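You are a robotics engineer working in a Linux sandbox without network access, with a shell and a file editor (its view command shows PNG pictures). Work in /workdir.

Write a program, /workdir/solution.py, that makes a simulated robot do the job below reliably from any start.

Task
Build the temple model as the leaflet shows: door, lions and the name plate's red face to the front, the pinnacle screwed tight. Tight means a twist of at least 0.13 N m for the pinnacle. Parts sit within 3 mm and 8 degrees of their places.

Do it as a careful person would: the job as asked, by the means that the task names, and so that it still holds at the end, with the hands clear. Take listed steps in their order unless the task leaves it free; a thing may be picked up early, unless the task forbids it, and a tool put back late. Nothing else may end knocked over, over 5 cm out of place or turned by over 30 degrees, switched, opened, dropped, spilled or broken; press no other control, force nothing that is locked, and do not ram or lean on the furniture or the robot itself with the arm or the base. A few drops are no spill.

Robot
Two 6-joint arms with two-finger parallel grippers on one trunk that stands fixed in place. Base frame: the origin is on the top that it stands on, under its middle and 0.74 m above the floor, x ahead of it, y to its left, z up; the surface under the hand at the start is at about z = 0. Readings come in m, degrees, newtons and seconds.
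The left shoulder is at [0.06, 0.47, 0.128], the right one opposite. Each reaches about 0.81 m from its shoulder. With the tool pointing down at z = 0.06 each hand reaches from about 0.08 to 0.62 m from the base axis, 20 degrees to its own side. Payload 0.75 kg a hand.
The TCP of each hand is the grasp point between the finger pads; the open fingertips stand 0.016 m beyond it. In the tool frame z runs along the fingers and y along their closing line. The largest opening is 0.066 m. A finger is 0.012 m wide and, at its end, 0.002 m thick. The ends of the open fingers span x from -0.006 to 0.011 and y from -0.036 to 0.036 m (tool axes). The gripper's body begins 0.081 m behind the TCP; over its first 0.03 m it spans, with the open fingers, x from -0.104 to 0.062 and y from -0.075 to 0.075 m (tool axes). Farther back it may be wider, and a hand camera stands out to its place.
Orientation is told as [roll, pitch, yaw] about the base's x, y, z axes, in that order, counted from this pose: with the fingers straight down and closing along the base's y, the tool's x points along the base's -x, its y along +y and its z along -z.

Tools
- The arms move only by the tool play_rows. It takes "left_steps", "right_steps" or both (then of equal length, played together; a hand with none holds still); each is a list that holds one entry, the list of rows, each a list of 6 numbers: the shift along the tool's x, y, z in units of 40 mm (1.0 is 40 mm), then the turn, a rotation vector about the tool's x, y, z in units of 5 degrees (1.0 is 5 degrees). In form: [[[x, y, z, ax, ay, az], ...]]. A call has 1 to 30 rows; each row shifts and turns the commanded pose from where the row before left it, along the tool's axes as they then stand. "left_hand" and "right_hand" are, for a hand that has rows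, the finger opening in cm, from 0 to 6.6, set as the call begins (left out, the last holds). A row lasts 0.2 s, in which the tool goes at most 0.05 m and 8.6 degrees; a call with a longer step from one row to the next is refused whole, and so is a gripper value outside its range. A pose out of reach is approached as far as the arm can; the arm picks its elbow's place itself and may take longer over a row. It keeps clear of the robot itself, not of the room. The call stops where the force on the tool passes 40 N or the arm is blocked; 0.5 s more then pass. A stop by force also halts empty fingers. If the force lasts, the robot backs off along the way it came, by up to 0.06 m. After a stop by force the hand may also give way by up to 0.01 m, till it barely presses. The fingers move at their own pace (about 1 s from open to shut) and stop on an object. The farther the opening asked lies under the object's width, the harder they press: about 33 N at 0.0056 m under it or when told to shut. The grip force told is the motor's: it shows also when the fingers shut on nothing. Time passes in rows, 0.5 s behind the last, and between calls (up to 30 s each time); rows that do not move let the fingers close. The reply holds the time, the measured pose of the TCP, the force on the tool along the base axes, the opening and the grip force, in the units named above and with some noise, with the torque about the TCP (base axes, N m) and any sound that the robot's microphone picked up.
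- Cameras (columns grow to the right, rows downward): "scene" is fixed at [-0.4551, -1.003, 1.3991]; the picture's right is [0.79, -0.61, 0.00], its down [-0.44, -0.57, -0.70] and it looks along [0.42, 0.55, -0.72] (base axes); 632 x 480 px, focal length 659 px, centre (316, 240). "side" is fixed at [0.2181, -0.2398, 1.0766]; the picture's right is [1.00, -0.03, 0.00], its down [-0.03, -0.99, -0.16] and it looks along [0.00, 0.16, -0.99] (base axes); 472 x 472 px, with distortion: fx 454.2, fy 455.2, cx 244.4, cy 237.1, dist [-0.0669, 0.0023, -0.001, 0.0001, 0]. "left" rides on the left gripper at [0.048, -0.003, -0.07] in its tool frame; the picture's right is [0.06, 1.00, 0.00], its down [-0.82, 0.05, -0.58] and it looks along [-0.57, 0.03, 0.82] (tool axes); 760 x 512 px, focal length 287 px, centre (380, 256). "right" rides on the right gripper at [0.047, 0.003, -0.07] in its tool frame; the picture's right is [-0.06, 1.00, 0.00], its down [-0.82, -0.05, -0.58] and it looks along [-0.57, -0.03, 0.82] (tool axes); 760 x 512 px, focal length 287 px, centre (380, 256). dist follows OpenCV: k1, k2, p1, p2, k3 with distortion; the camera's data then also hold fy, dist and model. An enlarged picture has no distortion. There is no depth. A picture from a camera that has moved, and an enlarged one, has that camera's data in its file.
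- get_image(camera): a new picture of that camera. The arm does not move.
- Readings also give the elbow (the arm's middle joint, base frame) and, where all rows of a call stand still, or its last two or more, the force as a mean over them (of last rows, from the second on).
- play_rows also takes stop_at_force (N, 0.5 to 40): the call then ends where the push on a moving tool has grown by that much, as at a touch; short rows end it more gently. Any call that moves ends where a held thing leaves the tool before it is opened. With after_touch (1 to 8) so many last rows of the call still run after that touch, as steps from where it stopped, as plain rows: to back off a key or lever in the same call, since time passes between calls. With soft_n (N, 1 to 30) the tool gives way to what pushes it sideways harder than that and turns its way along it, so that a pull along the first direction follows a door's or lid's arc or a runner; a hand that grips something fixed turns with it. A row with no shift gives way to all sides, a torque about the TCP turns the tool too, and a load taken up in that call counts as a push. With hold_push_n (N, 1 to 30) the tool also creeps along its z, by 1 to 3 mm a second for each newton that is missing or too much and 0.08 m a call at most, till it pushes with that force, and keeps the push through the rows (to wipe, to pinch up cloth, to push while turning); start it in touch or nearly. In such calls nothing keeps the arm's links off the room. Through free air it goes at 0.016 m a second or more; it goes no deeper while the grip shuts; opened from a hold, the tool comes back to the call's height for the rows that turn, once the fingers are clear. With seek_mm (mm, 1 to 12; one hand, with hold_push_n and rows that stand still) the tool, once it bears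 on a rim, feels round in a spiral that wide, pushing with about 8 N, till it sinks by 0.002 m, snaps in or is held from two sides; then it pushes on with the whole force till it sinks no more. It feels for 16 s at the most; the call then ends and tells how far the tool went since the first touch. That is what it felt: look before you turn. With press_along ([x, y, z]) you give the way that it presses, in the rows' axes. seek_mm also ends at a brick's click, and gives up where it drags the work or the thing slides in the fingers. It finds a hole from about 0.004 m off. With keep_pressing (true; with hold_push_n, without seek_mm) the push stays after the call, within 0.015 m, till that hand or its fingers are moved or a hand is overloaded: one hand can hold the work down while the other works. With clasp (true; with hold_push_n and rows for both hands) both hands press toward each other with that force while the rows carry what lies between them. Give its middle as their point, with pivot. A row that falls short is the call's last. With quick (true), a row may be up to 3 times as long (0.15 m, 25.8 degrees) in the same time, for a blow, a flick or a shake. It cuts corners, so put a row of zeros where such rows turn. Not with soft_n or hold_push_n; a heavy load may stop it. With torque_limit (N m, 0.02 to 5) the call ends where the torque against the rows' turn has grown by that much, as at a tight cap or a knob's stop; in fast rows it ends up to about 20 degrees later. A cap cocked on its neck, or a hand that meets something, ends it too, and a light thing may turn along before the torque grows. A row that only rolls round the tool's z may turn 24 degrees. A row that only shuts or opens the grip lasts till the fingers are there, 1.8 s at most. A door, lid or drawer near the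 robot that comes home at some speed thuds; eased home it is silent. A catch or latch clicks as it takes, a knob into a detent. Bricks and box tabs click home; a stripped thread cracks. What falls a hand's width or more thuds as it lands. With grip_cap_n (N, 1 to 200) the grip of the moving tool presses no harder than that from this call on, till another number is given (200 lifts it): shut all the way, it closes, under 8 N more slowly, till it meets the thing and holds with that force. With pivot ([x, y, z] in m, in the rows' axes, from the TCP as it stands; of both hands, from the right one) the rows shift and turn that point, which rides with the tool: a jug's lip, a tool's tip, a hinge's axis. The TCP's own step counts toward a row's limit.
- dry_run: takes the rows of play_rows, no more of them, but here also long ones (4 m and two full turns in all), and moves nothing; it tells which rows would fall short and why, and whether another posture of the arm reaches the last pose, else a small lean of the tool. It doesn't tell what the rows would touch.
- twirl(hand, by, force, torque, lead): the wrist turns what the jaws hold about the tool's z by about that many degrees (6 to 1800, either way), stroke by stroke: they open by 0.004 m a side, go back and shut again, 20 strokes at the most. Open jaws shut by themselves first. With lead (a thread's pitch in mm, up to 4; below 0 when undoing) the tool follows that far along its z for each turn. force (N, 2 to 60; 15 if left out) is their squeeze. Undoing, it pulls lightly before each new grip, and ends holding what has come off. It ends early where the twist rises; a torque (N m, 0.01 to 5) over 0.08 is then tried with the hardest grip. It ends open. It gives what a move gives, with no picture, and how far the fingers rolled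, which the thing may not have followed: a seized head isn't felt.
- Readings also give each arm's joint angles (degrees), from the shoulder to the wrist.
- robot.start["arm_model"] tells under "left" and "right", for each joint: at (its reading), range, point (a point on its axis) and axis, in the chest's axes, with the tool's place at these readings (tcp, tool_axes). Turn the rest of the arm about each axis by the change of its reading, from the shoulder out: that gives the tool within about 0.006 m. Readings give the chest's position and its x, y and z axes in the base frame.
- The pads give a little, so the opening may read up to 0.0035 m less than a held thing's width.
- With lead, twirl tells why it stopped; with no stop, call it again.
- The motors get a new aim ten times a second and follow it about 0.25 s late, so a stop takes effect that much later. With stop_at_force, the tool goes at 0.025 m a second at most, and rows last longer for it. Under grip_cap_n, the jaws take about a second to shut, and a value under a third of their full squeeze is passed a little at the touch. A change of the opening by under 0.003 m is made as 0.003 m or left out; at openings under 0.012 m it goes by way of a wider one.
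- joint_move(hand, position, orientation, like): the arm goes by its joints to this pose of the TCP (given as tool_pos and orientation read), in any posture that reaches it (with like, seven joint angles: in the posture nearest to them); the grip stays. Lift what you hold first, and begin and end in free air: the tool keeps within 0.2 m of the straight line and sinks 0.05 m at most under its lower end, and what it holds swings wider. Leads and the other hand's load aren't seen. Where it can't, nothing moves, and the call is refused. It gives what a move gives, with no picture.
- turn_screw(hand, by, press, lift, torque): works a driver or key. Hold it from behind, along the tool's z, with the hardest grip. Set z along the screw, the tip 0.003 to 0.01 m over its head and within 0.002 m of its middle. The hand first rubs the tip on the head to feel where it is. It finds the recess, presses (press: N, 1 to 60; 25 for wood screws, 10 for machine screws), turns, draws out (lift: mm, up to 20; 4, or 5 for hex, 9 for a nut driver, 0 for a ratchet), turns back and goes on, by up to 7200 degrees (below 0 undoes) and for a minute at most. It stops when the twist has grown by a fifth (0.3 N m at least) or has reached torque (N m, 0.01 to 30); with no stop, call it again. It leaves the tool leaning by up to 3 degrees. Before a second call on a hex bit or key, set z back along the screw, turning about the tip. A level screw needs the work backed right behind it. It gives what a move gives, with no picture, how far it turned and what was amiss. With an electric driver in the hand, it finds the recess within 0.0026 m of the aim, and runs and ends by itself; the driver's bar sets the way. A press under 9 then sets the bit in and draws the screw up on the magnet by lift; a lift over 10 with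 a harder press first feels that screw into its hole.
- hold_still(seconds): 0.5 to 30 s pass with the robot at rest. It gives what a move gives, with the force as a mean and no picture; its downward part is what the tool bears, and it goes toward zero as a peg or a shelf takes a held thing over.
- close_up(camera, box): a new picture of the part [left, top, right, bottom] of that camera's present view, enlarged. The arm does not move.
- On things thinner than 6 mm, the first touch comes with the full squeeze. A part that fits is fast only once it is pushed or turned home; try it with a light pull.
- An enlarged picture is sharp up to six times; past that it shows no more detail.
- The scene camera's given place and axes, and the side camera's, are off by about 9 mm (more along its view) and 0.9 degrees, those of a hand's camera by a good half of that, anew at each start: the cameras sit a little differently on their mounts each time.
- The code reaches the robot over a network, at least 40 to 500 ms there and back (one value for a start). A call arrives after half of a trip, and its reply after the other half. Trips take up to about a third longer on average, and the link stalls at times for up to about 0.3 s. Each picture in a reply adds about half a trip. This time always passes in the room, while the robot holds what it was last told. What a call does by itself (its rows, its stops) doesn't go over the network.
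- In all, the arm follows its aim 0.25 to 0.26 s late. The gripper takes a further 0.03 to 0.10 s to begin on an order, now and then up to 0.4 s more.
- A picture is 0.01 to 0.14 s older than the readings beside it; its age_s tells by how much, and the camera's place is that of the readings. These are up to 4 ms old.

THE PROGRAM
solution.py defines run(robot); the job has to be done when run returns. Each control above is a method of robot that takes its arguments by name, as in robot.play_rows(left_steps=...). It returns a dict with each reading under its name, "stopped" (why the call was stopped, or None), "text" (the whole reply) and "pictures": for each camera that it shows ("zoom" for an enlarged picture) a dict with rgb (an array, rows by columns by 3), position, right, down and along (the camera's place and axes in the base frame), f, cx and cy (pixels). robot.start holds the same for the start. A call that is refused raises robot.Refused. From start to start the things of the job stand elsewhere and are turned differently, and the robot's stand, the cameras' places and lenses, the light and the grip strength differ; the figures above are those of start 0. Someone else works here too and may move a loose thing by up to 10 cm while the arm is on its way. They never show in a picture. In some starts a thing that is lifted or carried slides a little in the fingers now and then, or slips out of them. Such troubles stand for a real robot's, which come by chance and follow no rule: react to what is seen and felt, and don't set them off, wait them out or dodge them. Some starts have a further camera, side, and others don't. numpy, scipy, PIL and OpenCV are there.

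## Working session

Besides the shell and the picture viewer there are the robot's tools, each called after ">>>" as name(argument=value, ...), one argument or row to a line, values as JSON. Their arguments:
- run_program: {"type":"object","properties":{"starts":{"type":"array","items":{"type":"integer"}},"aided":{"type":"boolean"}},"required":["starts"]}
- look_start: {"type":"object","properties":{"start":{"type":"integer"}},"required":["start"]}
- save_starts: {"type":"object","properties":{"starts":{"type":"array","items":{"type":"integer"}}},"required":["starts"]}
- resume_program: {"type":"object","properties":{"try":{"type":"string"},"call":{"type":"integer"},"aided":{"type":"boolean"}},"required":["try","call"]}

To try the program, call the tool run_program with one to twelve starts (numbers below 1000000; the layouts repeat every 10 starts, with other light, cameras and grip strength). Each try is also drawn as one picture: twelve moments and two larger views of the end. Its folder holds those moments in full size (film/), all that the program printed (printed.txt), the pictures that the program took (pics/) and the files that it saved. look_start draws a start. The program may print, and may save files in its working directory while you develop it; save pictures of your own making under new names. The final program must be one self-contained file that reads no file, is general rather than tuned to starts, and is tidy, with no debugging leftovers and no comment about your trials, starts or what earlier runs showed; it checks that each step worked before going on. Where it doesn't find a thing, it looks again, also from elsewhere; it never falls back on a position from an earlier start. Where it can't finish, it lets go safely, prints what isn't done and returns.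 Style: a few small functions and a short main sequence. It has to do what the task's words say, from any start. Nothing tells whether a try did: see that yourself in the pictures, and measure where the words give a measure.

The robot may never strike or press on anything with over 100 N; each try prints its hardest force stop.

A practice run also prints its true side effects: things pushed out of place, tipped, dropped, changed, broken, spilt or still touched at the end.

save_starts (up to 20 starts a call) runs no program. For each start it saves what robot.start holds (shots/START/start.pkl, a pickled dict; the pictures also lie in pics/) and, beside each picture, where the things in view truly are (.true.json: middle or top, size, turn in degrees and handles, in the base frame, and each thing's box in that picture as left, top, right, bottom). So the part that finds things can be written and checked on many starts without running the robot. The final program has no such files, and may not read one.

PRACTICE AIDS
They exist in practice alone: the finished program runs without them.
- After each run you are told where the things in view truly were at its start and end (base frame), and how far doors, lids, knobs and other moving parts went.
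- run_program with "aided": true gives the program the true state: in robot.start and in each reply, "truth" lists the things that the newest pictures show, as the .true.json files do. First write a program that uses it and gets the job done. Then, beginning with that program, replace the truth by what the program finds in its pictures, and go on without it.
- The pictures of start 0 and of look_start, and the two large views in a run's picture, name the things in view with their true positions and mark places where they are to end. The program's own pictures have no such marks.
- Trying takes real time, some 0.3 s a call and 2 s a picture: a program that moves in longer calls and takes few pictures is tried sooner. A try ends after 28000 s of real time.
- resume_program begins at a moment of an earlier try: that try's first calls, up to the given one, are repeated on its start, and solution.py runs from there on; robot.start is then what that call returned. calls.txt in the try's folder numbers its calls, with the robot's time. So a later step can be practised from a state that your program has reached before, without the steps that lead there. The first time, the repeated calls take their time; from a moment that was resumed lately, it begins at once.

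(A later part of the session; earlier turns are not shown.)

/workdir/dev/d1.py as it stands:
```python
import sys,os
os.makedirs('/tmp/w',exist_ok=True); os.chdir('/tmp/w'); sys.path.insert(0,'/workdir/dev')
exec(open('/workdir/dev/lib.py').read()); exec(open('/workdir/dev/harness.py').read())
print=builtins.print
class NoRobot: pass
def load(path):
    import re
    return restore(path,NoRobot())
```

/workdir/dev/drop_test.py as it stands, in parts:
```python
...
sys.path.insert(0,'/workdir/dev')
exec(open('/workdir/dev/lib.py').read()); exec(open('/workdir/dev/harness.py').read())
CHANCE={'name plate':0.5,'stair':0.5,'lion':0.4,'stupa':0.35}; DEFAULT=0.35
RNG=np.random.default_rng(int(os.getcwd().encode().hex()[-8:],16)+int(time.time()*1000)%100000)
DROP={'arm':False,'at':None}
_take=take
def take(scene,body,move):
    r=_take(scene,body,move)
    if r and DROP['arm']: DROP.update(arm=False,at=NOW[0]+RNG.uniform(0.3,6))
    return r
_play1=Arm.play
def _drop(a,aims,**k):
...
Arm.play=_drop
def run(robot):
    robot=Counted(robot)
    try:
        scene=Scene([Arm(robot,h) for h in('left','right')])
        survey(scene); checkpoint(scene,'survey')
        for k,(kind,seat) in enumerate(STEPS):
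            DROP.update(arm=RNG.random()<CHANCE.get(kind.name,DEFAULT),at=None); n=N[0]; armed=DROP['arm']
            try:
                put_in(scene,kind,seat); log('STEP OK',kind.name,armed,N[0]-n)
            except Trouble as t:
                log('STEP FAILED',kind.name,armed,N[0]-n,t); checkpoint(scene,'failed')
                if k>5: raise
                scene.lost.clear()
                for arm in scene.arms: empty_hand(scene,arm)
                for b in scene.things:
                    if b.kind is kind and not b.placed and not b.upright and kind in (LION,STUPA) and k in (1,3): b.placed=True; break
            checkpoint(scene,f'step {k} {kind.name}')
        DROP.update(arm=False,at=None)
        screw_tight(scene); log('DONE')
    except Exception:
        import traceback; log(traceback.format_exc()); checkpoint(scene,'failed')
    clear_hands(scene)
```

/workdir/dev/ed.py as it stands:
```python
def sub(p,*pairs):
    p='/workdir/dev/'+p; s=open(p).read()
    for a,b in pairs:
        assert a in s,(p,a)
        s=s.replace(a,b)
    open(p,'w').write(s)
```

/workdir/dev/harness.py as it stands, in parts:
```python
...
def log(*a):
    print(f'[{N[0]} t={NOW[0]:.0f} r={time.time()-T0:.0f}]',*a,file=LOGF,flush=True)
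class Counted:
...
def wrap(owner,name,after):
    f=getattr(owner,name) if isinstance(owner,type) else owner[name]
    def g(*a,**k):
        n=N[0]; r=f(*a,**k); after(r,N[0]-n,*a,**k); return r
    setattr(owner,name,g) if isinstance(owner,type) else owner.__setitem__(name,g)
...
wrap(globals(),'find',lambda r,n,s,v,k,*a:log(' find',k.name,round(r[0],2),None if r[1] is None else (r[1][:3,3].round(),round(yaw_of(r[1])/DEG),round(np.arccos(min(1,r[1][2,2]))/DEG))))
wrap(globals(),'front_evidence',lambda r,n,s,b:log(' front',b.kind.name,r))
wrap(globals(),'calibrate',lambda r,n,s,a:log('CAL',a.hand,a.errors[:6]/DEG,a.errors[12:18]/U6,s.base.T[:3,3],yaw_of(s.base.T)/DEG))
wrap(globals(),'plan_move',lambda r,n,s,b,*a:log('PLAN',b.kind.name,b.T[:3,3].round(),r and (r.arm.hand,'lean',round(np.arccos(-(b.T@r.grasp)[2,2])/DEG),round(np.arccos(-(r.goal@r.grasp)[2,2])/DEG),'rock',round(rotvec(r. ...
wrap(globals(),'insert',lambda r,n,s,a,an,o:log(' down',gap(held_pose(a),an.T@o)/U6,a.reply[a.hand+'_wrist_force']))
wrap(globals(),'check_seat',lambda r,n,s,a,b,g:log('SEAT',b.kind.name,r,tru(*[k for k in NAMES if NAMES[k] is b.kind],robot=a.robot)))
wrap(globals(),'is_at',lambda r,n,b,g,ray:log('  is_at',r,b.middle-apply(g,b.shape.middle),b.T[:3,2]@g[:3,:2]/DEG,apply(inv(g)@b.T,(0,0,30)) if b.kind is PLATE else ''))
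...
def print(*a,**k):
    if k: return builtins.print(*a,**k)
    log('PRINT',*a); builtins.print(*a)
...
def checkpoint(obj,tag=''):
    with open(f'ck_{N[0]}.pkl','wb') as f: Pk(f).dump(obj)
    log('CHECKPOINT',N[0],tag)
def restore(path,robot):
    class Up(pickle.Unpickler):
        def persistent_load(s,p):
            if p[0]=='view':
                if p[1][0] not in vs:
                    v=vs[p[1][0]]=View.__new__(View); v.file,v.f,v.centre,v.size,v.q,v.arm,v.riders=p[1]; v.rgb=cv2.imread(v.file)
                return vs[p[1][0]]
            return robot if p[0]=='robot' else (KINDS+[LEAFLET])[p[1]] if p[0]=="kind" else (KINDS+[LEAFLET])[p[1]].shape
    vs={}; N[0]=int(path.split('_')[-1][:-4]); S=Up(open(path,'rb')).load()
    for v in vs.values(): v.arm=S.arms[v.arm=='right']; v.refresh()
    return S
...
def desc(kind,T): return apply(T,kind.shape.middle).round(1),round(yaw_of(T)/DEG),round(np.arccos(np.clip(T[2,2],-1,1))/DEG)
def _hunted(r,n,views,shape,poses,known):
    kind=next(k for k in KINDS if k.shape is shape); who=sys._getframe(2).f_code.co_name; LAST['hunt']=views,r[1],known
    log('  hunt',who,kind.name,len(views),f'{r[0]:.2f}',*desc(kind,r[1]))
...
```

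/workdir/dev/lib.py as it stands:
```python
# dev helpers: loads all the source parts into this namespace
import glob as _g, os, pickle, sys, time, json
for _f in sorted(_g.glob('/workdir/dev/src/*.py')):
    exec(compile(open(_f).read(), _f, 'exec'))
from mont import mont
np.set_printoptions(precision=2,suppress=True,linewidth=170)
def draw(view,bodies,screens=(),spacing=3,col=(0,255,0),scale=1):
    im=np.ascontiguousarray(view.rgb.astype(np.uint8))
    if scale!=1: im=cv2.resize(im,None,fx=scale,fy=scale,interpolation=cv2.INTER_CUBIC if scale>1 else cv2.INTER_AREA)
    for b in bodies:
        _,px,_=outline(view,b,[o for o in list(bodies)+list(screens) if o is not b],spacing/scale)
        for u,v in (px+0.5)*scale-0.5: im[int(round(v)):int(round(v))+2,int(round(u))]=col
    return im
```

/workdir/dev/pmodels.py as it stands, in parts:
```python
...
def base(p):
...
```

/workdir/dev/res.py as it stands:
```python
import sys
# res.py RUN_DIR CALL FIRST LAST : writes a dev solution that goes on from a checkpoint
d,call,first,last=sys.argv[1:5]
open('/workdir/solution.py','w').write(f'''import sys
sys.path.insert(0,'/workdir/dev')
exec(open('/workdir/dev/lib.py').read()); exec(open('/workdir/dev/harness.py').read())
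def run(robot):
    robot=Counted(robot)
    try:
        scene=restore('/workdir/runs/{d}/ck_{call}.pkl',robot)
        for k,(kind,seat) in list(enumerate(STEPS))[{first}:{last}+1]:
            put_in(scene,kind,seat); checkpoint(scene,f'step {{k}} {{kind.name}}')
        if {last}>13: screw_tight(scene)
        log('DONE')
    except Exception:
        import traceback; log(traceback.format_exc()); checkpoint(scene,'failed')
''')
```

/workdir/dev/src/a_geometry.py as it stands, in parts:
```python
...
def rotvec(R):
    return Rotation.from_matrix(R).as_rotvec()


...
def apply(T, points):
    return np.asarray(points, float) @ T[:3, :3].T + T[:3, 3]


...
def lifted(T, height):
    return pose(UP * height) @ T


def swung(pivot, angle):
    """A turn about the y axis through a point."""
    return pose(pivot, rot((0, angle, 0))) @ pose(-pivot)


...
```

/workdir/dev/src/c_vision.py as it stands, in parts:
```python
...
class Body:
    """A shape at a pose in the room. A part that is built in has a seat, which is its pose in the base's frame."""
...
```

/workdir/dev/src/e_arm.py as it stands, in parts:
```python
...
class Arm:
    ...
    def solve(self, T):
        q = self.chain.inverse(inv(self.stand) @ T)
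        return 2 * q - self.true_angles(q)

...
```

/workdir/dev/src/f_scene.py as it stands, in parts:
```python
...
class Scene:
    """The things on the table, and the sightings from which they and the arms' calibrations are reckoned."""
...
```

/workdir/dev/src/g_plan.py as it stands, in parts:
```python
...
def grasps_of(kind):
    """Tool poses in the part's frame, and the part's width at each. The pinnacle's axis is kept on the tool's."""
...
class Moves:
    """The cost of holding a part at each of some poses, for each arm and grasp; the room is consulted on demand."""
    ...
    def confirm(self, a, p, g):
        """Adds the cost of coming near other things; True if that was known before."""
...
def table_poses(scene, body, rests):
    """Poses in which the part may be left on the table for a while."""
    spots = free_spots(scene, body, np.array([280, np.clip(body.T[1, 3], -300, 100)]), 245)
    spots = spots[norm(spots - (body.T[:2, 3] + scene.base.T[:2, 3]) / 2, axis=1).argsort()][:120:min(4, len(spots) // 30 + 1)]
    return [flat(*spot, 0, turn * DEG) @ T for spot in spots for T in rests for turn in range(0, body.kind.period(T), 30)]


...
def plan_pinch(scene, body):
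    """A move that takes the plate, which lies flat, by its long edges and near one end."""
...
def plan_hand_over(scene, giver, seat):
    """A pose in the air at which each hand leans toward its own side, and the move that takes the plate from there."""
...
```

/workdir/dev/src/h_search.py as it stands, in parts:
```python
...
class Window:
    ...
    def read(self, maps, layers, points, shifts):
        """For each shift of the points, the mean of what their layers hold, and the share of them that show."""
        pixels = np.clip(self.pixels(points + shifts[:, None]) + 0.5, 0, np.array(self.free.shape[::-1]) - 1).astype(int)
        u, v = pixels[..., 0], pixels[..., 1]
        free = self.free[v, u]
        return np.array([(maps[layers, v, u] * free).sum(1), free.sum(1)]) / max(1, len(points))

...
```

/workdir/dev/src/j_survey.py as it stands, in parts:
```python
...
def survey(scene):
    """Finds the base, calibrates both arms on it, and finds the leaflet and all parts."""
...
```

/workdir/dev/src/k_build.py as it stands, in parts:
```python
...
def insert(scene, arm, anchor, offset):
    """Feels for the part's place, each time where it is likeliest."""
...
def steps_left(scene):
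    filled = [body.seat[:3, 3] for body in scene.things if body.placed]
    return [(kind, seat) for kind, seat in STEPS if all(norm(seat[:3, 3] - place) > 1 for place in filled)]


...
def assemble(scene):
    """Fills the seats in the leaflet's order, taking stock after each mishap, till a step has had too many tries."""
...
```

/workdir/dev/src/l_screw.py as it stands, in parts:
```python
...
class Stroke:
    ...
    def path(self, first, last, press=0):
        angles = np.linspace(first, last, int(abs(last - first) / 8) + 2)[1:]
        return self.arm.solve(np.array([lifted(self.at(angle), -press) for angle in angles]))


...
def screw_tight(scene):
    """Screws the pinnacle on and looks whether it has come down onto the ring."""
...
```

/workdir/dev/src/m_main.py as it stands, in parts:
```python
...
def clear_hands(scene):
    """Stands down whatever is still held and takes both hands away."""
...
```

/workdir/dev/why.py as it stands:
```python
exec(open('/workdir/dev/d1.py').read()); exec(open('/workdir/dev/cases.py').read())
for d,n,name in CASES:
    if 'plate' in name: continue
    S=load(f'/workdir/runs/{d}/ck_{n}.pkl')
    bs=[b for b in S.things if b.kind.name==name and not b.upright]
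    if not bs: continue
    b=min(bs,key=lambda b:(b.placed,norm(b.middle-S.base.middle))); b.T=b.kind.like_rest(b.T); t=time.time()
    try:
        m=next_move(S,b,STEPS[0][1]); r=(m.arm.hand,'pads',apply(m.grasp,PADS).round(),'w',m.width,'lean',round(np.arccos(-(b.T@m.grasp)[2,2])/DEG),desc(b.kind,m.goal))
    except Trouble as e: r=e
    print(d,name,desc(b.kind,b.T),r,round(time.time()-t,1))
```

```bash
cd /workdir/dev; cat src/a_geometry.py src/b_models.py
```

```text
import collections
import contextlib
import copy
import functools
import itertools

import cv2
import numpy as np
from scipy.linalg import block_diag
from scipy.spatial import ConvexHull
from scipy.spatial.transform import Rotation

# ---------------------------------------------------------------- poses (mm, radians)

DEG = np.pi / 180
UP = np.array([0.0, 0, 1])
RANDOM = np.random.default_rng(0)
inv, norm = np.linalg.inv, np.linalg.norm


def rot(vector):
    return cv2.Rodrigues(np.asarray(vector, float))[0]


def rotvec(R):
    return Rotation.from_matrix(R).as_rotvec()


def pose(p=(0, 0, 0), R=np.eye(3)):
    T = np.eye(4)
    T[:3, :3], T[:3, 3] = R, p
    return T


def flat(x, y, z=0.0, yaw=0.0):
    return pose((x, y, z), rot(UP * yaw))


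def apply(T, points):
    return np.asarray(points, float) @ T[:3, :3].T + T[:3, 3]


def nudged(T, twist):
    """T shifted and turned about its own origin, along the room's axes."""
    return pose(T[:3, 3] + twist[:3], rot(twist[3:]) @ T[:3, :3])


def gap(A, B):
    """The twist that takes B to A."""
    return np.r_[A[:3, 3] - B[:3, 3], rotvec(A[:3, :3] @ B[:3, :3].T)]


def lifted(T, height):
    return pose(UP * height) @ T


def swung(pivot, angle):
    """A turn about the y axis through a point."""
    return pose(pivot, rot((0, angle, 0))) @ pose(-pivot)


def yaw_of(T):
    return np.arctan2(T[1, 0] - T[0, 1], T[0, 0] + T[1, 1])


def unit(v):
    return v / (norm(v, axis=-1, keepdims=True) + 1e-12)


def spread(n):
    """n numbers in [0, 1), of which those under any bound are evenly spaced."""
    return (np.arange(n) * 0.6180339887) % 1


# ---------------------------------------------------------------- shapes made of convex solids

class Solid:
    """The convex hull of some points, with a colour and a radius on its edges."""

    def __init__(self, points, colour=None, radius=0.0):
        self.hull = ConvexHull(np.asarray(points, float))
        self.colour, self.radius = colour, radius
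        self.points = self.hull.points[self.hull.vertices]
        self.planes = np.unique(self.hull.equations.round(5), axis=0)
        self.middle = self.points.mean(0)
        self.reach = norm(self.points - self.middle, axis=1).max()

    def depth(self, points):
        """How far points lie inside (below 0: outside)."""
        return -(points @ self.planes[:, :3].T + self.planes[:, 3]).max(1)

    def entry(self, eye, rays):
        """How far along each unit ray from the eye the solid begins; infinite where the ray misses it."""
        near = (rays @ (self.middle - eye)) ** 2 > ((self.middle - eye) ** 2).sum() - self.reach ** 2
        slope = rays[near] @ self.planes[:, :3].T + 1e-12
        cut = -(self.planes[:, :3] @ eye + self.planes[:, 3] + 0.02) / slope
        enter, found = np.where(slope < 0, cut, 0).max(1, initial=0), np.full(len(rays), np.inf)
        found[near] = np.where(enter < np.where(slope > 0, cut, np.inf).min(1, initial=np.inf), enter, np.inf)
        return found

    def edge_samples(self):
        """Rows of: point, direction, the two face normals, length, radius."""
        hull, rows = self.hull, []
        for face, corner in itertools.product(range(len(hull.simplices)), range(3)):
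            other = hull.neighbors[face, corner]
            n1, n2 = hull.equations[face, :3], hull.equations[other, :3]
            a, b = hull.points[np.delete(hull.simplices[face], corner)]
            length = norm(b - a)
            if other > face and n1 @ n2 < 0.9999 and length > 0.3:
                n = int(length / 0.6) + 1
                along = a + np.outer((np.arange(n) + 0.5) / n, b - a)
                rest = np.r_[(b - a) / length, n1, n2, length / n, self.radius]
                rows.append(np.c_[along, np.tile(rest, (n, 1))])
        return np.vstack(rows)

    def face_samples(self, pitch):
        """Rows of: point, normal, area, colour."""
        corners = self.hull.points[self.hull.simplices]
        area = norm(np.cross(corners[:, 1] - corners[:, 0], corners[:, 2] - corners[:, 0]), axis=1) / 2
        n = int(area.sum() / pitch ** 2) + 1
        face = np.searchsorted(np.cumsum(area), (np.arange(n) + 0.5) / n * area.sum())
        u, v = np.sqrt((np.arange(n) * 0.7548776662) % 1), (np.arange(n) * 0.5698402910) % 1
        points = np.einsum('nk,nkd->nd', np.c_[1 - u, u * v, u * (1 - v)], corners[face])
        colour = -1 if self.colour is None else self.colour
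        return np.c_[points, self.hull.equations[face, :3], np.full(n, area.sum() / n), np.full(n, colour)]


def box(x, y, z, colour=None, radius=0.0):
    """x, y, z are (from, to); a single number is a width about the axis."""
    x, y = [(-s / 2, s / 2) if np.isscalar(s) else s for s in (x, y)]
    return Solid(list(itertools.product(x, y, z)), colour, radius)


def lathe(profile, colour=None, sides=32, at=(0, 0), phase=0.0):
    """A convex profile of (radius, height) turned about an upright axis."""
    turn = (np.arange(sides) + phase) * 2 * np.pi / sides
    return Solid([(at[0] + r * np.cos(a), at[1] + r * np.sin(a), z) for r, z in profile for a in turn], colour)


def ball(middle, radii, colour):
    ring = [(np.cos(a), np.sin(a)) for a in np.linspace(-82, 82, 10) * DEG]
    return Solid(lathe(ring, sides=18).points * radii + middle, colour)


def turned(solid, yaw):
    return Solid(apply(flat(0, 0, 0, yaw), solid.points), solid.colour, solid.radius)


class Shape:
    """Solids, with points sampled on their edges and faces."""

    def __init__(self, solids):
        self.solids = solids
        self.points = np.vstack([s.points for s in solids])
        low, high = self.points.min(0), self.points.max(0)
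        self.middle, self.size = (low + high) / 2, high - low
        self.reach = norm(self.points - self.middle, axis=1).max()

    def edges(self):
        rows = np.vstack([s.edge_samples() for s in self.solids])
        at, n1, n2 = rows[:, :3], 0.02 * rows[:, 6:9], 0.02 * rows[:, 9:12]
        abuts = np.maximum(self.depth(at + n1 - n2), self.depth(at + n2 - n1)) > 0.015
        seam = abuts & (self.depth(at + n1 + n2) < 0)
        return rows[(self.depth(at) < 0.02) & ~seam]

    def faces(self):
        rows = np.vstack([s.face_samples(self.reach / 30) for s in self.solids])
        return rows[(self.depth(rows[:, :3] + 0.02 * rows[:, 3:6]) < 0) & (rows[:, 7] >= 0)]

    def cloud(self):
        """Points all over the surface, for telling how near the hand comes."""
        pitch = max(3.0, self.reach / 20)
        edges = self.edges[(self.edges[:, 6:9] * self.edges[:, 9:12]).sum(1) < 0.8]
        faces = np.vstack([s.face_samples(pitch) for s in self.solids])[:, :3]
        return np.vstack([edges[spread(len(edges)) < edges[:, 12] / pitch * 1.5, :3], faces[self.depth(faces) < 0.01]])

    def depth(self, points):
        return np.max([s.depth(points) for s in self.solids], axis=0)

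    def hides(self, eye, points):
        rays = unit(points - eye)
        return np.min([solid.entry(eye, rays) for solid in self.solids], axis=0) < norm(points - eye, axis=1)


# ---------------------------------------------------------------- the kit (x points to the temple's back)

GOLD, RED, PALE, DARK, WOOD, COPPER = range(6)
SKIN = 0.06
PLATE_TOP, TERRACE_TOP, TOWER_X, POCKET_DEPTH, SLOT_DEPTH, THREAD = 17.2, 53.0, 36.7, 6.0, 8.2, 4.4


class Kind:
    """A sort of part.

    It looks the same in so many turns (0: round). Each grip is a place for the pads, the angles of their closing line,
    and the part's width there; spare grips only serve to get it out of a corner. A part goes in by so much from the
    first touch; the next one comes to rest on its top."""

    def __init__(self, name, solids, turns=1, grips=(), goes_in=0.0, top=None, spare=()):
        self.name, self.shape, self.turns = name, Shape(solids), turns
        self.grips, self.spare, self.goes_in, self.top = grips, [*grips, *spare], goes_in, top

    def period(self, T):
        """After how many degrees about the upright the part looks the same again, posed like this."""
        return 360 // (self.turns or 360) if abs(T[2, 2]) > 0.99 else 360

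    def like_rest(self, T):
        """Of the poses in which the part looks as it does in this one, that which is most like one of its rests."""
        twins = [T @ flat(0, 0, 0, turn * DEG) for turn in range(0, 360, 360 // (self.turns or 72))]
        return max(twins, key=lambda twin: (np.array(self.rests)[:, 2, :3] @ twin[2, :3]).max())

    def hull(self):
        return Solid(self.shape.points)

    def rests(self):
        """The ways in which it can rest on the table, upright first."""
        faces, hull, rests = self.shape.faces, self.hull, [np.eye(4)]
        middle = np.average(faces[:, :3], 0, faces[:, 6])
        heights = -hull.planes[:, :3] @ middle - hull.planes[:, 3]
        for normal, height in sorted(zip(hull.planes[:, :3], heights), key=lambda face: face[1]):
            alike = [flat(0, 0, 0, 2 * np.pi * k / (self.turns or 36))[:3, :3] @ normal for k in range(self.turns or 36)]
            fresh = all((alike @ -T[2, :3]).max() < np.cos(12 * DEG) for T in rests)
            if fresh and height < 1.4 * middle[2] and hull.depth((middle + normal * height)[None])[0] > -0.03:
                normal = normal if self.turns else np.array([norm(normal[:2]), 0, normal[2]])
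                R = Rotation.align_vectors([-UP], [normal])[0].as_matrix()
                rests.append(pose(UP * height - R @ middle, R))
        return rests


def mark(x, y, z, colour=None):
    """The mouth of a hole, or a painted patch, on a level face."""
    return box(x, y, (z - 1, z + SKIN), colour)


def make_base():
    solids = [box(233, 216, (0, PLATE_TOP), DARK), box((25.7, 47.7), 22, (TERRACE_TOP, 64.2), WOOD, 0.8)]
    for half, low, high in ((67.45, PLATE_TOP, 29.1), (54.8, 29.1, 41)):
        solids += [box((TOWER_X - half, -5.7), y, (low, high), RED) for y in ((-half, -13.75), (13.75, half))]
        solids.append(box((-5.7, TOWER_X + half), 2 * half, (low, high), RED))
    solids.append(box((-5.7, 79.1), 84.7, (41, TERRACE_TOP), RED))
    solids += [mark((-76.2, -52.8), (y - 11.7, y + 11.7), PLATE_TOP) for y in (-83, -39, 39, 83)]
    solids += [mark((-102.65, -98.35), 81.6, PLATE_TOP), mark((-54.7, -30.75), 27.5, PLATE_TOP)]
    return Kind('base', solids)


def make_stair():
    side = [(-23.5, 0), (23.5, 0), (23.5, 49.3), (14.3, 49.3), (-23.5, 17.2)]
    solids = [Solid([(x, s * y, z) for x, z in side for y in (9.7, 13)], PALE, 0.5) for s in (-1, 1)]
    tops = np.r_[0, 11.3 + 6.2 * np.arange(6)]
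    solids += [box((-23.5 + 7.85 * k, 23.5), 19.4, tops[k:k + 2], PALE) for k in range(6)]
    grips = [((10, 0, 39), (0, 180), 26), ((13, 0, 15), (0, 180), 26), ((0, 0, 10), (90, 270), 47)]
    spare = [((x, 0, z), (0, 180), 26) for x, z in ((-13, 10), (0, 10), (0, 24))]
    return Kind('stair', solids, 1, grips, 41 - PLATE_TOP + POCKET_DEPTH, spare=spare)


def make_lion():
    solids = [box(22, 22, (0, 16.7), GOLD, 0.7), ball((3.9, 0, 22.7), (6.8, 7.8, 5.4), GOLD),
              ball((-1.3, 0, 31), (6.3, 6.8, 10), GOLD), ball((-0.7, 0, 41.8), (6.3, 8.7, 8.6), COPPER),
              ball((-6.1, 0, 42.9), (3.8, 5.5, 4.7), GOLD), ball((9, 0, 32.4), (1.8, 2, 7.5), COPPER)]
    solids += [lathe([(2.1, 16.7), (2.1, 30.5)], GOLD, 8, (-6.1, y)) for y in (-4.6, 4.6)]
    spare = [((0, 0, 5), SQUARE, 22), ((-1.5, 0, 42), ROUND, 16.5)]
    return Kind('lion', solids, 1, [((0, 0, 13.5), SQUARE, 22)], POCKET_DEPTH, spare=spare)


def make_stupa():
    solids = [box(22, 22, (0, 16), PALE, 0.7), lathe([(8.4, 16), (10.5, 22.4), (9.5, 25.6), (7.9, 28.9)], PALE, 24),
              lathe([(3, 28.9), (5.1, 34.8), (2.8, 37.7)], GOLD, 16), lathe([(3.8, 38.8), (2.4, 43), (0.5, 49.5)], GOLD, 16)]
    spare = [((0, 0, 5), SQUARE, 22), ((0, 0, 23), ROUND, 21), ((0, 0, 35), ROUND, 10.2)]
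    return Kind('stupa', solids, 4, [((0, 0, 13.5), SQUARE, 22)], POCKET_DEPTH, spare=spare)


def make_plate():
    solids = [box(2.8, 80, (0, 30), GOLD, 0.3), box((-1.4 - SKIN, 0), 75.2, (12, 27.8), RED)]
    return Kind('name plate', solids, 1, [((0, y, 21), (90, 270), 2.8) for y in (0, -30, 30)], SLOT_DEPTH)


def make_storey(name, width, height, tenon, tenon_top, extra=(), turns=4):
    solids = [box(width, width, (0, height), RED, 0.5), box(tenon, tenon, (height, tenon_top), WOOD, 0.8), *extra]
    spare = [((0, 0, height / 2), SQUARE, width), ((0, 0, tenon_top - 7), SQUARE, tenon)]
    return Kind(name, solids, turns, [((0, 0, height + 8), SQUARE, tenon)], 11.3, height, spare)


def make_roof(name, width, collar, hole, height, goes_in):
    slope = [(sx * a / 2, sy * a / 2, z) for a, z in ((width, 3.2), (collar, height - 9.6)) for sx in (-1, 1) for sy in (-1, 1)]
    solids = [box(width, width, (0, 3.2), RED), Solid(slope, GOLD), box(collar, collar, (height - 9.6, height), DARK),
              mark(hole, hole, height, DARK)]
    return Kind(name, solids, 4, [((0, 0, height - 2.5), SQUARE, collar)], goes_in, height)


SQUARE, ROUND = (0, 90, 180, 270), range(0, 360, 30)
BASE, STAIR, LION, STUPA, PLATE = make_base(), make_stair(), make_lion(), make_stupa(), make_plate()
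GROUND = make_storey('ground storey', 54.2, 41.7, 17.9, 81.9, [box((-27.1 - SKIN, 0), 17, (0.5, 22), GOLD)], 1)
MIDDLE = make_storey('middle storey', 42.2, 21.8, 13.8, 59)
TOP = make_storey('top storey', 32.1, 21.8, 10.8, 45.2, [lathe([(2.95, 45.2), (2.95, 62.7), (1.8, 63.9)], PALE, 24)])
LARGE_ROOF = make_roof('large roof', 125.1, 46.1, 18.3, 28.8, 40.2)
MIDDLE_ROOF = make_roof('middle roof', 99.1, 35.7, 14.3, 25.6, 37.2)
SMALL_ROOF = make_roof('small roof', 76.1, 24, 11.5, 24.9, 23.4)
RING = Kind('lotus ring', [lathe([(12.55, 0), (12.55, 6.8), (3.8, 8)], COPPER), lathe([(3.65, 7), (3.65, 8 + SKIN)], None, 24)],
            0, [((0, 0, 6.5), ROUND, 25)], 17.2, 8 + THREAD)
PINNACLE = Kind('pinnacle', [lathe([(11.5, 0), (11.5, 12.3), (3.7, 18)], GOLD), lathe([(3.7, 18), (8.4, 22.2), (3.9, 27.2)], GOLD),
                             lathe([(3.9, 27.2), (5.4, 31), (0.9, 40)], GOLD)],
                0, [((0, 0, 7), ROUND, 23)], 9.5 - THREAD, 40, [((0, 0, 22), ROUND, 16.8)])
BLOCK = Kind('slotted block', [box(x, 60, (0, 14), WOOD, 0.8) for x in ((-18, -2), (2, 18))], 2)
LEAFLET = Kind('leaflet', [Solid([(x, y, z) for x, z in ((-96.5, 0), (96.5, 0), (52, 265)) for y in (-210, 210)], PALE)])
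TOWER = [GROUND, LARGE_ROOF, MIDDLE, MIDDLE_ROOF, TOP, SMALL_ROOF, RING, PINNACLE]
SUNK = PLATE_TOP - POCKET_DEPTH
FRONT_ROW = [(STAIR, flat(-30.2, 0, SUNK)), (LION, flat(-64.5, 39, SUNK)), (LION, flat(-64.5, -39, SUNK)),
             (STUPA, flat(-64.5, 83, SUNK)), (STUPA, flat(-64.5, -83, SUNK)), (PLATE, flat(-100.5, 0, PLATE_TOP - SLOT_DEPTH))]
STEPS = FRONT_ROW + [(kind, flat(TOWER_X, 0, TERRACE_TOP + sum(below.top for below in TOWER[:k]))) for k, kind in enumerate(TOWER)]

# Where the front differs from the other sides: points on it, their colour, and the turns that leave the shape alike.
FRONTS = {GROUND: ([(-27.5, y, z) for y in (-4, 4) for z in (4, 7, 10, 29, 32)], GOLD, [flat(0, 0, 0, a * DEG) for a in SQUARE]),
          PLATE: ([(-1.8, y, z) for y in (-28, -10, 10, 28) for z in (14.5, 25)], RED,
                  [pose(UP * (15 - 15 * z), np.diag([x, x * z, z])) for z in (1, -1) for x in (1, -1)])}


# ---------------------------------------------------------------- the gripper (in the tool's frame)

PADS = np.array([3.0, 0, 11])
GRIPPER_BODY = [box((-25, 25), 150, (-112, -80)), box((-60, 45), 90, (-235, -95)), box((-104, -55), 46, (-140, -93)),
                box((25, 70), 36, (-105, -62))]


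def finger_solids(width, sections):
    """Both fingers, from sections of (z, x from, x to, inner y, outer y)."""
    return [Solid([(x, side * (width / 2 + y), z) for z, x0, x1, y0, y1 in pair for x in (x0, x1) for y in (y0, y1)])
            for side in (-1, 1) for pair in zip(sections, sections[1:])]


@functools.lru_cache(None)
def fingers(width):
    return Shape(finger_solids(width, [(16, -3, 9.5, 0, 2), (-14, -13.5, 14, 3, 20), (-41, -28, 28, 4, 28), (-80, -28, 25, 4, 36)]))


def fingertips(width):
    shape = Shape(finger_solids(width, [(16, -1.4, 8.6, 0, 1.6), (-14, -12.6, 13.1, 3.25, 19.5)]))
    shape.edges = shape.edges[shape.edges[:, 2] > -6]
    return shape
```

```bash
cd /workdir/dev; sed -n 1,75p src/c_vision.py; cat ed.py lg.sh summ.py
```

```text
# ---------------------------------------------------------------- fitting shapes to pictures

def camera_pose(data):
    u, _, v = np.linalg.svd(np.c_[data['right'], data['down'], data['along']])
    return pose(np.array(data['position']) * 1000, u @ v)


def carried(frame, lever):
    """Takes a twist in a frame's axes to one in the room's axes, at a point this far from the frame's origin."""
    return np.block([[frame, np.cross(frame.T, lever).T], [0 * frame, frame]])


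def doubt(shifts, turns, frame=np.eye(3), lever=(0, 0, 0)):
    """The covariance of a pose that may shift (mm) and turn (degrees) in a frame."""
    A = carried(frame, lever)
    return A @ np.diag(np.r_[np.ones(3) * shifts, np.ones(3) * turns * DEG] ** 2) @ A.T


class Body:
    """A shape at a pose in the room. A part that is built in has a seat, which is its pose in the base's frame."""

    def __init__(self, shape, T, kind=None):
        self.shape, self.T, self.kind, self.seat = shape, T, kind, None

    @property
    def placed(self):
        return self.seat is not None

    @property
    def middle(self):
        return apply(self.T, self.shape.middle)

    @property
    def points(self):
        return apply(self.T, self.shape.points)

    @property
    def upright(self):
        return self.T[2, 2] > 0.9

    @property
    def lies_flat(self):
        return self.kind is PLATE and abs(self.T[2, 0]) > 0.55


class View:
    """A hand camera's picture, with the arm's angles and the shapes that rode before the lens."""

    def __init__(self, data, arm, q):
        self.rgb = np.asarray(data['rgb'], np.uint8)
        self.f, self.centre = data['f'], np.array([data['cx'], data['cy']]) - 0.5
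        self.size = np.array(self.rgb.shape[1::-1])
        self.arm, self.q, self.riders = arm, q, arm.riders()
        self.refresh()

    def refresh(self):
        """Takes up the arm's latest calibration."""
        self.T, tool = self.arm.camera(self.q), self.arm.tool(self.q)
        self.blind = [Body(shape, tool @ T) for shape, T in self.riders]

    def local(self, points):
        return (points - self.T[:3, 3]) @ self.T[:3, :3]

    def project(self, points):
        local = self.local(points)
        return local[..., :2] / np.maximum(local[..., 2:], 1) * self.f + self.centre

    def scale(self, point):
        """Pixels for each millimetre there."""
        local = self.local(point)
        return self.f / np.sqrt(norm(local) * max(local[2], 20))

    def sees(self, points, screens):
def sub(p,*pairs):
    p='/workdir/dev/'+p; s=open(p).read()
    for a,b in pairs:
        assert a in s,(p,a)
        s=s.replace(a,b)
    open(p,'w').write(s)
#!/bin/bash
# lg.sh RUN [pattern] : short log after the survey
for d in /workdir/runs/$1*; do echo "== $d"; (grep -q 'CHECKPOINT.*survey' $d/log.txt && sed -n '/CHECKPOINT.*survey/,$p' $d/log.txt || cat $d/log.txt) | grep -E "${2:-.}" | sed 's/ t=[0-9]* r=[0-9]*//; s/array//g; s/np.float64//g; s/  */ /g; s/name plate/plate/' | cut -c1-${3:-170}; done
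import sys,glob,re
# one-line-per-start summary of the logs of a run
for d in sorted(glob.glob(f'/workdir/runs/{sys.argv[1]}*')):
    L=open(d+'/log.txt').read().split('\n'); out=[]; ent=0; sf=0
    for l in L:
        if ' enter ' in l: ent+=1
        if 'settle False' in l: sf+=1
        m=re.search(r'CHECKPOINT (\d+) step \d+ (.*)',l)
        if m:
            if ent!=1: out.append(f'{m[2]}x{ent}')
            ent=0
        if 'PRINT' in l or 'STOPPED' in l or 'REFUSED' in l or 'Error' in l or 'Trouble' in l or ('TEXT' in l and 'ound' in l): out.append(re.sub(r' t=\d+ r=\d+|PRINT ','',l)[:110])
        if 'SEAT' in l and 'False' in l: out.append(re.sub(r' t=\d+ r=\d+','',l))
    last=[l for l in L if l.startswith('[')][-1]
    print(d.split('/')[-1],'DONE' if any('DONE' in l for l in L) else 'NOT DONE',last.split(']')[0]+']',f'settlefail {sf}','|','; '.join(out))
```

```bash
cd /workdir/dev; export OMP_NUM_THREADS=1 OPENBLAS_NUM_THREADS=1
python - <<'E'
from ed import sub
sub('harness.py',
("wrap(globals(),'front_evidence',lambda r,n,s,b:log(' front',b.kind.name,r))","wrap(globals(),'front_evidence',lambda r,n,s,b,t:log(' front',b.kind.name,r))"),
("wrap(globals(),'plan_move',lambda r,n,s,b,*a:log('PLAN',b.kind.name,b.T[:3,3].round(),r and (r.arm.hand,'lean',round(np.arccos(-(b.T@r.grasp)[2,2])/DEG),round(np.arccos(-(r.goal@r.grasp)[2,2])/DEG),'rock',round(rotvec(r.rock[:3,:3])[1]/DEG),r.grasp[:3,3].round(),r.goal[:3,3].round(),r.direct)))",
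"""def lean(T): return round(np.arccos(np.clip(-T[2,2],-1,1))/DEG)
wrap(globals(),'next_move',lambda r,n,s,b,*a:log('PLAN',b.kind.name,b.T[:3,3].round(),r.arm.hand,'lean',lean(b.T@r.grasp),r.goal is not None and (lean(r.goal@r.grasp),r.goal[:3,3].round()),'rock',round(rotvec(r.rock[:3,:3])[1]/DEG),apply(r.grasp,PADS).round(),r.direct))
wrap(globals(),'plan_hand_over',lambda r,n,s,g,seat:log('PLAN OVER',r[0][:3,3].round(),'giver',lean(r[0]@inv(g.load.T)),g.solve(r[0]@inv(g.load.T))/DEG,'taker',lean(r[0]@r[1].grasp),r[1].arm.solve(r[0]@r[1].grasp)/DEG,lean(seat@r[1].grasp),apply(r[1].grasp,PADS).round()))
wrap(globals(),'review',lambda r,n,s:log('REVIEWED',n))"""),
("wrap(globals(),'check_seat',lambda r,n,s,a,b,g:","wrap(globals(),'check_seat',lambda r,n,s,a,b,g:"),
("""def _hunted(r,n,views,shape,poses,known):
    kind=next(k for k in KINDS if k.shape is shape); who""","""def _hunted(r,n,views,kind,poses,known):
    who"""),
("    for v in vs.values(): v.arm=","    for b in S.things:\n        if not b.__dict__.pop('placed',True) or not hasattr(b,'seat'): b.seat=None\n    for v in vs.values(): v.arm="),
)
open('harness.py','a').write('''_advance=advance
def advance(scene):
    n=len(steps_left(scene)); name=steps_left(scene)[0][0].name
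    _advance(scene)
    if len(steps_left(scene))<n: checkpoint(scene,f'step {len(STEPS)-n} {name}')
_recover=recover
def recover(scene):
    _recover(scene); checkpoint(scene,'recovered')
def dev_run(robot,path=None,before=None):
    robot=Counted(robot)
    try:
        if path: scene=restore(path,robot)
        else:
            scene=Scene([Arm(robot,h) for h in('left','right')])
            survey(scene); checkpoint(scene,'survey')
        if before: before(scene)
        assemble(scene); screw_tight(scene); log('DONE')
    except Exception:
        import traceback; log(traceback.format_exc()); checkpoint(scene,'failed')
    clear_hands(scene)
''')
open('main_dev.py','w').write('''import sys
sys.path.insert(0,'/workdir/dev')
exec(open('/workdir/dev/lib.py').read()); exec(open('/workdir/dev/harness.py').read())
run=dev_run
''')
s=open('drop_test.py').read()
s=s.replace("""_take=take
def take(scene,body,move):
    r=_take(scene,body,move)
    if r and DROP['arm']: DROP.update(arm=False,at=NOW[0]+RNG.uniform(0.3,6))
    return r
""","""_pick=pick_up; SEEN=set()
def pick_up(scene,body,move):
    step=len(steps_left(scene)); DROP['at']=None
    r=_pick(scene,body,move)
    if r and step not in SEEN and RNG.random()<CHANCE.get(body.kind.name,DEFAULT): DROP['at']=NOW[0]+RNG.uniform(0.3,6)
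    if r: SEEN.add(step)
    return r
_let=let_go
def let_go(arm):
    DROP['at']=None; return _let(arm)
""")
s=s[:s.index('def run(robot)')]+"run=dev_run\n"
open('drop_test.py','w').write(s)
open('res.py','w').write('''import sys
# res.py RUN_DIR CALL [FILE]: writes a dev solution that goes on from a checkpoint
d,call=sys.argv[1:3]; f=sys.argv[3] if len(sys.argv)>3 else 'main_dev.py'
open('/workdir/solution.py','w').write(open('/workdir/dev/'+f).read()+f"def run(robot): dev_run(robot,'/workdir/runs/{d}/ck_{call}.pkl')\\n")
''')
E
cat > t2.py <<'E'
exec(open('/workdir/dev/d1.py').read())
for d,n in (('028_start65',413),('028_start66',402)):
    S=load(f'/workdir/runs/{d}/ck_{n}.pkl')
    for b in S.things:
        if b.kind is PLATE:
            print(d,desc(PLATE,b.T),b.T[:3,:3].round(2).tolist(),b.lies_flat,len(b.views))
            t=time.time(); m=plan_pinch(S,b); print(time.time()-t, m and (m.arm.hand,lean(b.T@m.grasp),apply(m.grasp,PADS),m.arm.solve(b.T@m.grasp)/DEG))
            if m:
                S.things.remove(b); a=m.arm; a.load=Body(b.shape,inv(m.grasp),PLATE)
                for turn in FRONTS[PLATE][2]:
                    a.load.T=inv(m.grasp)@turn; t=time.time()
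                    try:
                        T,mv=plan_hand_over(S,a,S.base.T@STEPS[5][1])
                        print(' ',round(time.time()-t,1),T[:3,3].round(),'giver',lean(T@inv(a.load.T)),a.solve(T@inv(a.load.T))/DEG,'taker',lean(T@mv.grasp),mv.arm.solve(T@mv.grasp)/DEG,lean(mv.goal@mv.grasp),apply(mv.grasp,PADS).round())
                    except Trouble as e: print(e)
                a.load=None
            break
    print(S.lost,[ (k.name,s[:3,3]) for k,s in steps_left(S)][:3])
E
python t2.py; python why.py
```

```text
028_start65 (array([377.7, 150.1,   1.3]), -177, 91) [[0.01, 0.07, -1.0], [0.02, -1.0, -0.07], [-1.0, -0.02, -0.01]] True 0
0.9422564506530762 None
[] [('stair', array([-30.2,   0. ,  11.2])), ('lion', array([-64.5,  39. ,  11.2])), ('name plate', array([-100.5,    0. ,    9. ]))]
028_start66 (array([260.1,  36.3,   1.8]), -180, 90) [[0.0, -0.0, 1.0], [-0.0, -1.0, -0.0], [1.0, -0.0, -0.0]] True 0
0.023813962936401367 ('left', 0, array([ 5.7, 26. , 15. ]), array([-65.22,  36.27,  76.35,  -2.47,  68.76,  26.38]))
the name plate can't be handed over
the name plate can't be handed over
the name plate can't be handed over
the name plate can't be handed over
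[] [('stair', array([-30.2,   0. ,  11.2])), ('name plate', array([-100.5,    0. ,    9. ])), ('ground storey', array([36.7,  0. , 53. ]))]
028_start60 stupa (array([63.3, 78.1, 10.8]), 39, 89) ('left', 'pads', array([ 0.,  0., 35.]), 'w', 10.2, 'lean', 44, (array([155. , 143.7,  24.8]), 60, 0)) 3.6
028_start62 ground storey (array([ 351.7, -152.7,   62.2]), -164, 164) ('right', 'pads', array([ 0.,  0., 21.]), 'w', 54.2, 'lean', 29, (array([286. ,  55.3,  27.1]), -150, 90)) 2.2
028_start63 stupa (array([275. , -95.4,  30.2]), -123, 86) ('right', 'pads', array([-0., -9.,  3.]), 'w', 22, 'lean', 19, (array([ 117. , -121.6,   11. ]), 120, 90)) 5.7
028_start63 stupa (array([275. , -95.4,  30.2]), -123, 86) ('right', 'pads', array([-0., -9.,  3.]), 'w', 22, 'lean', 19, (array([ 147. , -121.6,   11. ]), 120, 90)) 4.5
028_start63 middle storey (array([350.5, -10.4,  21. ]), 133, 90) ('left', 'pads', array([ 0.,  0., 11.]), 'w', 42.2, 'lean', 0, (array([335. ,  46.1,  21.1]), 0, 90)) 3.2
028_start65 stair (array([219.1, -39. ,  27.5]), -26, 140) ('left', 'pads', array([13.,  0., 16.]), 'w', 26, 'lean', 33, (array([155.1,   9.3,   9.5]), -120, 140)) 4.3
028_start65 lion (array([171.8,  -6.8,  10.7]), 39, 89) ('left', 'pads', array([-2.,  0., 42.]), 'w', 16.5, 'lean', 14, (array([176.7,  94. ,  27.3]), 0, 18)) 5.0
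028_start66 stair (array([ 253.1, -145.6,   27.1]), -13, 140) ('right', 'pads', array([13.,  0., 16.]), 'w', 26, 'lean', 33, (array([ 154.7, -184.3,    9.5]), 0, 140)) 4.5
028_start67 ground storey (array([530.3, 100. ,  26. ]), -143, 90) ('left', 'pads', array([ 0.,  0., 21.]), 'w', 54.2, 'lean', 15, (array([414. , 118.6,  27.1]), 120, 90)) 1.9
```

```bash
cd /workdir/dev; export OMP_NUM_THREADS=1 OPENBLAS_NUM_THREADS=1
cat > t3.py <<'E'
exec(open('/workdir/dev/d1.py').read())
S=load('/workdir/runs/028_start65/ck_413.pkl')
for b in S.things: print(b.kind.name,desc(b.kind,b.T),b.placed)
S=load('/workdir/runs/028_start66/ck_402.pkl')
b=next(b for b in S.things if b.kind is PLATE); m=plan_pinch(S,b)
S.things.remove(b); giver=m.arm; giver.load=Body(b.shape,inv(m.grasp),PLATE); scene=S; seat=S.base.T@STEPS[5][1]
a, held, plate = scene.arms.index(giver), inv(giver.load.T), Body(PLATE.shape, seat, PLATE)
print(held)
poses = table_poses(scene, plate, [lifted(swung(0 * UP, tilt * DEG), 120) for tilt in (45, -45)]); print(len(poses))
poses = [T for T in poses if (T @ held)[1, 2] * np.sign(giver.chain.shoulder[1]) < -0.4]; print(len(poses))
grasps = [(T, width) for T, width in grasps_of(PLATE) if (np.sign(held[1, 3]) * T[1, 2:] * (1, -1) >= (0, 25)).all()]; print(len(grasps))
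there, offered = Moves(scene, plate, grasps, [seat], 30), Moves(scene, plate, [(held, 30)], poses)
taken = Moves(scene, plate, grasps, poses)
print(np.isfinite(there.cost).sum((1,2)),np.isfinite(offered.cost).sum((1,2)),np.isfinite(taken.cost).sum((1,2)))
total = offered.cost[a] + taken.cost[1 - a] + there.cost[1 - a]; print(np.isfinite(total).sum())
for g,(T,w) in enumerate(grasps): print(apply(T,PADS).round(),T[:3,2],there.cost[:,0,g],there.confirm(1-a,0,g),there.cost[1-a,0,g],np.isfinite(taken.cost[1-a,:,g]).sum())
E
python t3.py
```

```text
base (array([323.2, -46.9,  32.1]), 1, 0) False
leaflet (array([ 623.4, -164.9,  132.5]), -5, 0) False
large roof (array([ 277.3, -248.2,   14.4]), -2, 0) False
middle roof (array([ 422.5, -255.3,   12.8]), 16, 0) False
small roof (array([ 139.9, -240.7,   12.5]), 10, 0) False
ground storey (array([463.2, 243.1,  41. ]), 140, 0) False
middle storey (array([400.4, 145.3,  29.5]), 30, 0) False
top storey (array([245.8, 249.6,  32. ]), 41, 0) False
slotted block (array([475.9, 125.8,   7. ]), 18, 0) False
pinnacle (array([ 145. , -370.8,   20. ]), -11, 0) False
lotus ring (array([ 445., -437.,    4.]), 10, 0) False
stair (array([219.1, -39. ,  27.5]), -26, 140) False
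lion (array([171.8,  -6.8,  10.7]), 39, 89) False
lion (array([259.1, -87.4,  36.5]), 1, 0) True
stupa (array([258.4,  35. ,  36.4]), 1, 0) True
stupa (array([ 260.3, -130.7,   36.3]), 91, 0) True
name plate (array([377.7, 150.1,   1.3]), -177, 91) False
[[-0.  -0.  -1.  16.7]
 [-1.  -0.  -0.  29. ]
 [ 0.   1.   0.  15. ]
 [ 0.   0.   0.   1. ]]
552
138
24
[ 0 14] [43 14] [621 849]
409
[  0. -30.  21.] [ 0.  0. -1.] [inf inf] False inf 59
[  0. -30.  21.] [ 0.    0.09 -1.  ] [inf inf] False inf 62
[  0. -30.  22.] [ 0.    0.17 -0.98] [inf inf] False inf 58
[  0. -30.  22.] [ 0.    0.29 -0.96] [inf inf] False inf 55
[  0. -30.  23.] [ 0.    0.42 -0.91] [inf inf] False inf 57
[  0. -30.  23.] [ 0.    0.57 -0.82] [inf inf] False inf 51
[  0. -30.  23.] [ 0.    0.69 -0.72] [inf inf] False inf 46
[  0. -30.  23.] [ 0.    0.79 -0.62] [inf inf] True inf 0
[  0. -30.  23.] [ 0.    0.87 -0.5 ] [inf inf] True inf 0
[  0. -30.  23.] [ 0.    0.94 -0.34] [inf inf] True inf 0
[  0. -30.  21.] [ 0.  1. -0.] [inf inf] True inf 0
[  0. -30.  22.] [0.   0.96 0.29] [inf inf] True inf 0
[  0. -30.  21.] [ 0.  0. -1.] [inf inf] False inf 73
[  0. -30.  21.] [ 0.    0.09 -1.  ] [inf inf] False inf 73
[  0. -30.  22.] [ 0.    0.17 -0.98] [inf inf] False inf 71
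[  0. -30.  22.] [ 0.    0.29 -0.96] [inf inf] False inf 66
[  0. -30.  23.] [ 0.    0.42 -0.91] [inf inf] False inf 66
[  0. -30.  23.] [ 0.    0.57 -0.82] [inf inf] False inf 59
[  0. -30.  23.] [ 0.    0.69 -0.72] [inf inf] False inf 53
[  0. -30.  23.] [ 0.    0.79 -0.62] [inf inf] True inf 0
[  0. -30.  23.] [ 0.    0.87 -0.5 ] [inf inf] True inf 0
[  0. -30.  23.] [ 0.    0.94 -0.34] [inf inf] True inf 0
[  0. -30.  21.] [ 0.  1. -0.] [inf inf] True inf 0
[  0. -30.  22.] [0.   0.96 0.29] [inf inf] True inf 0
```

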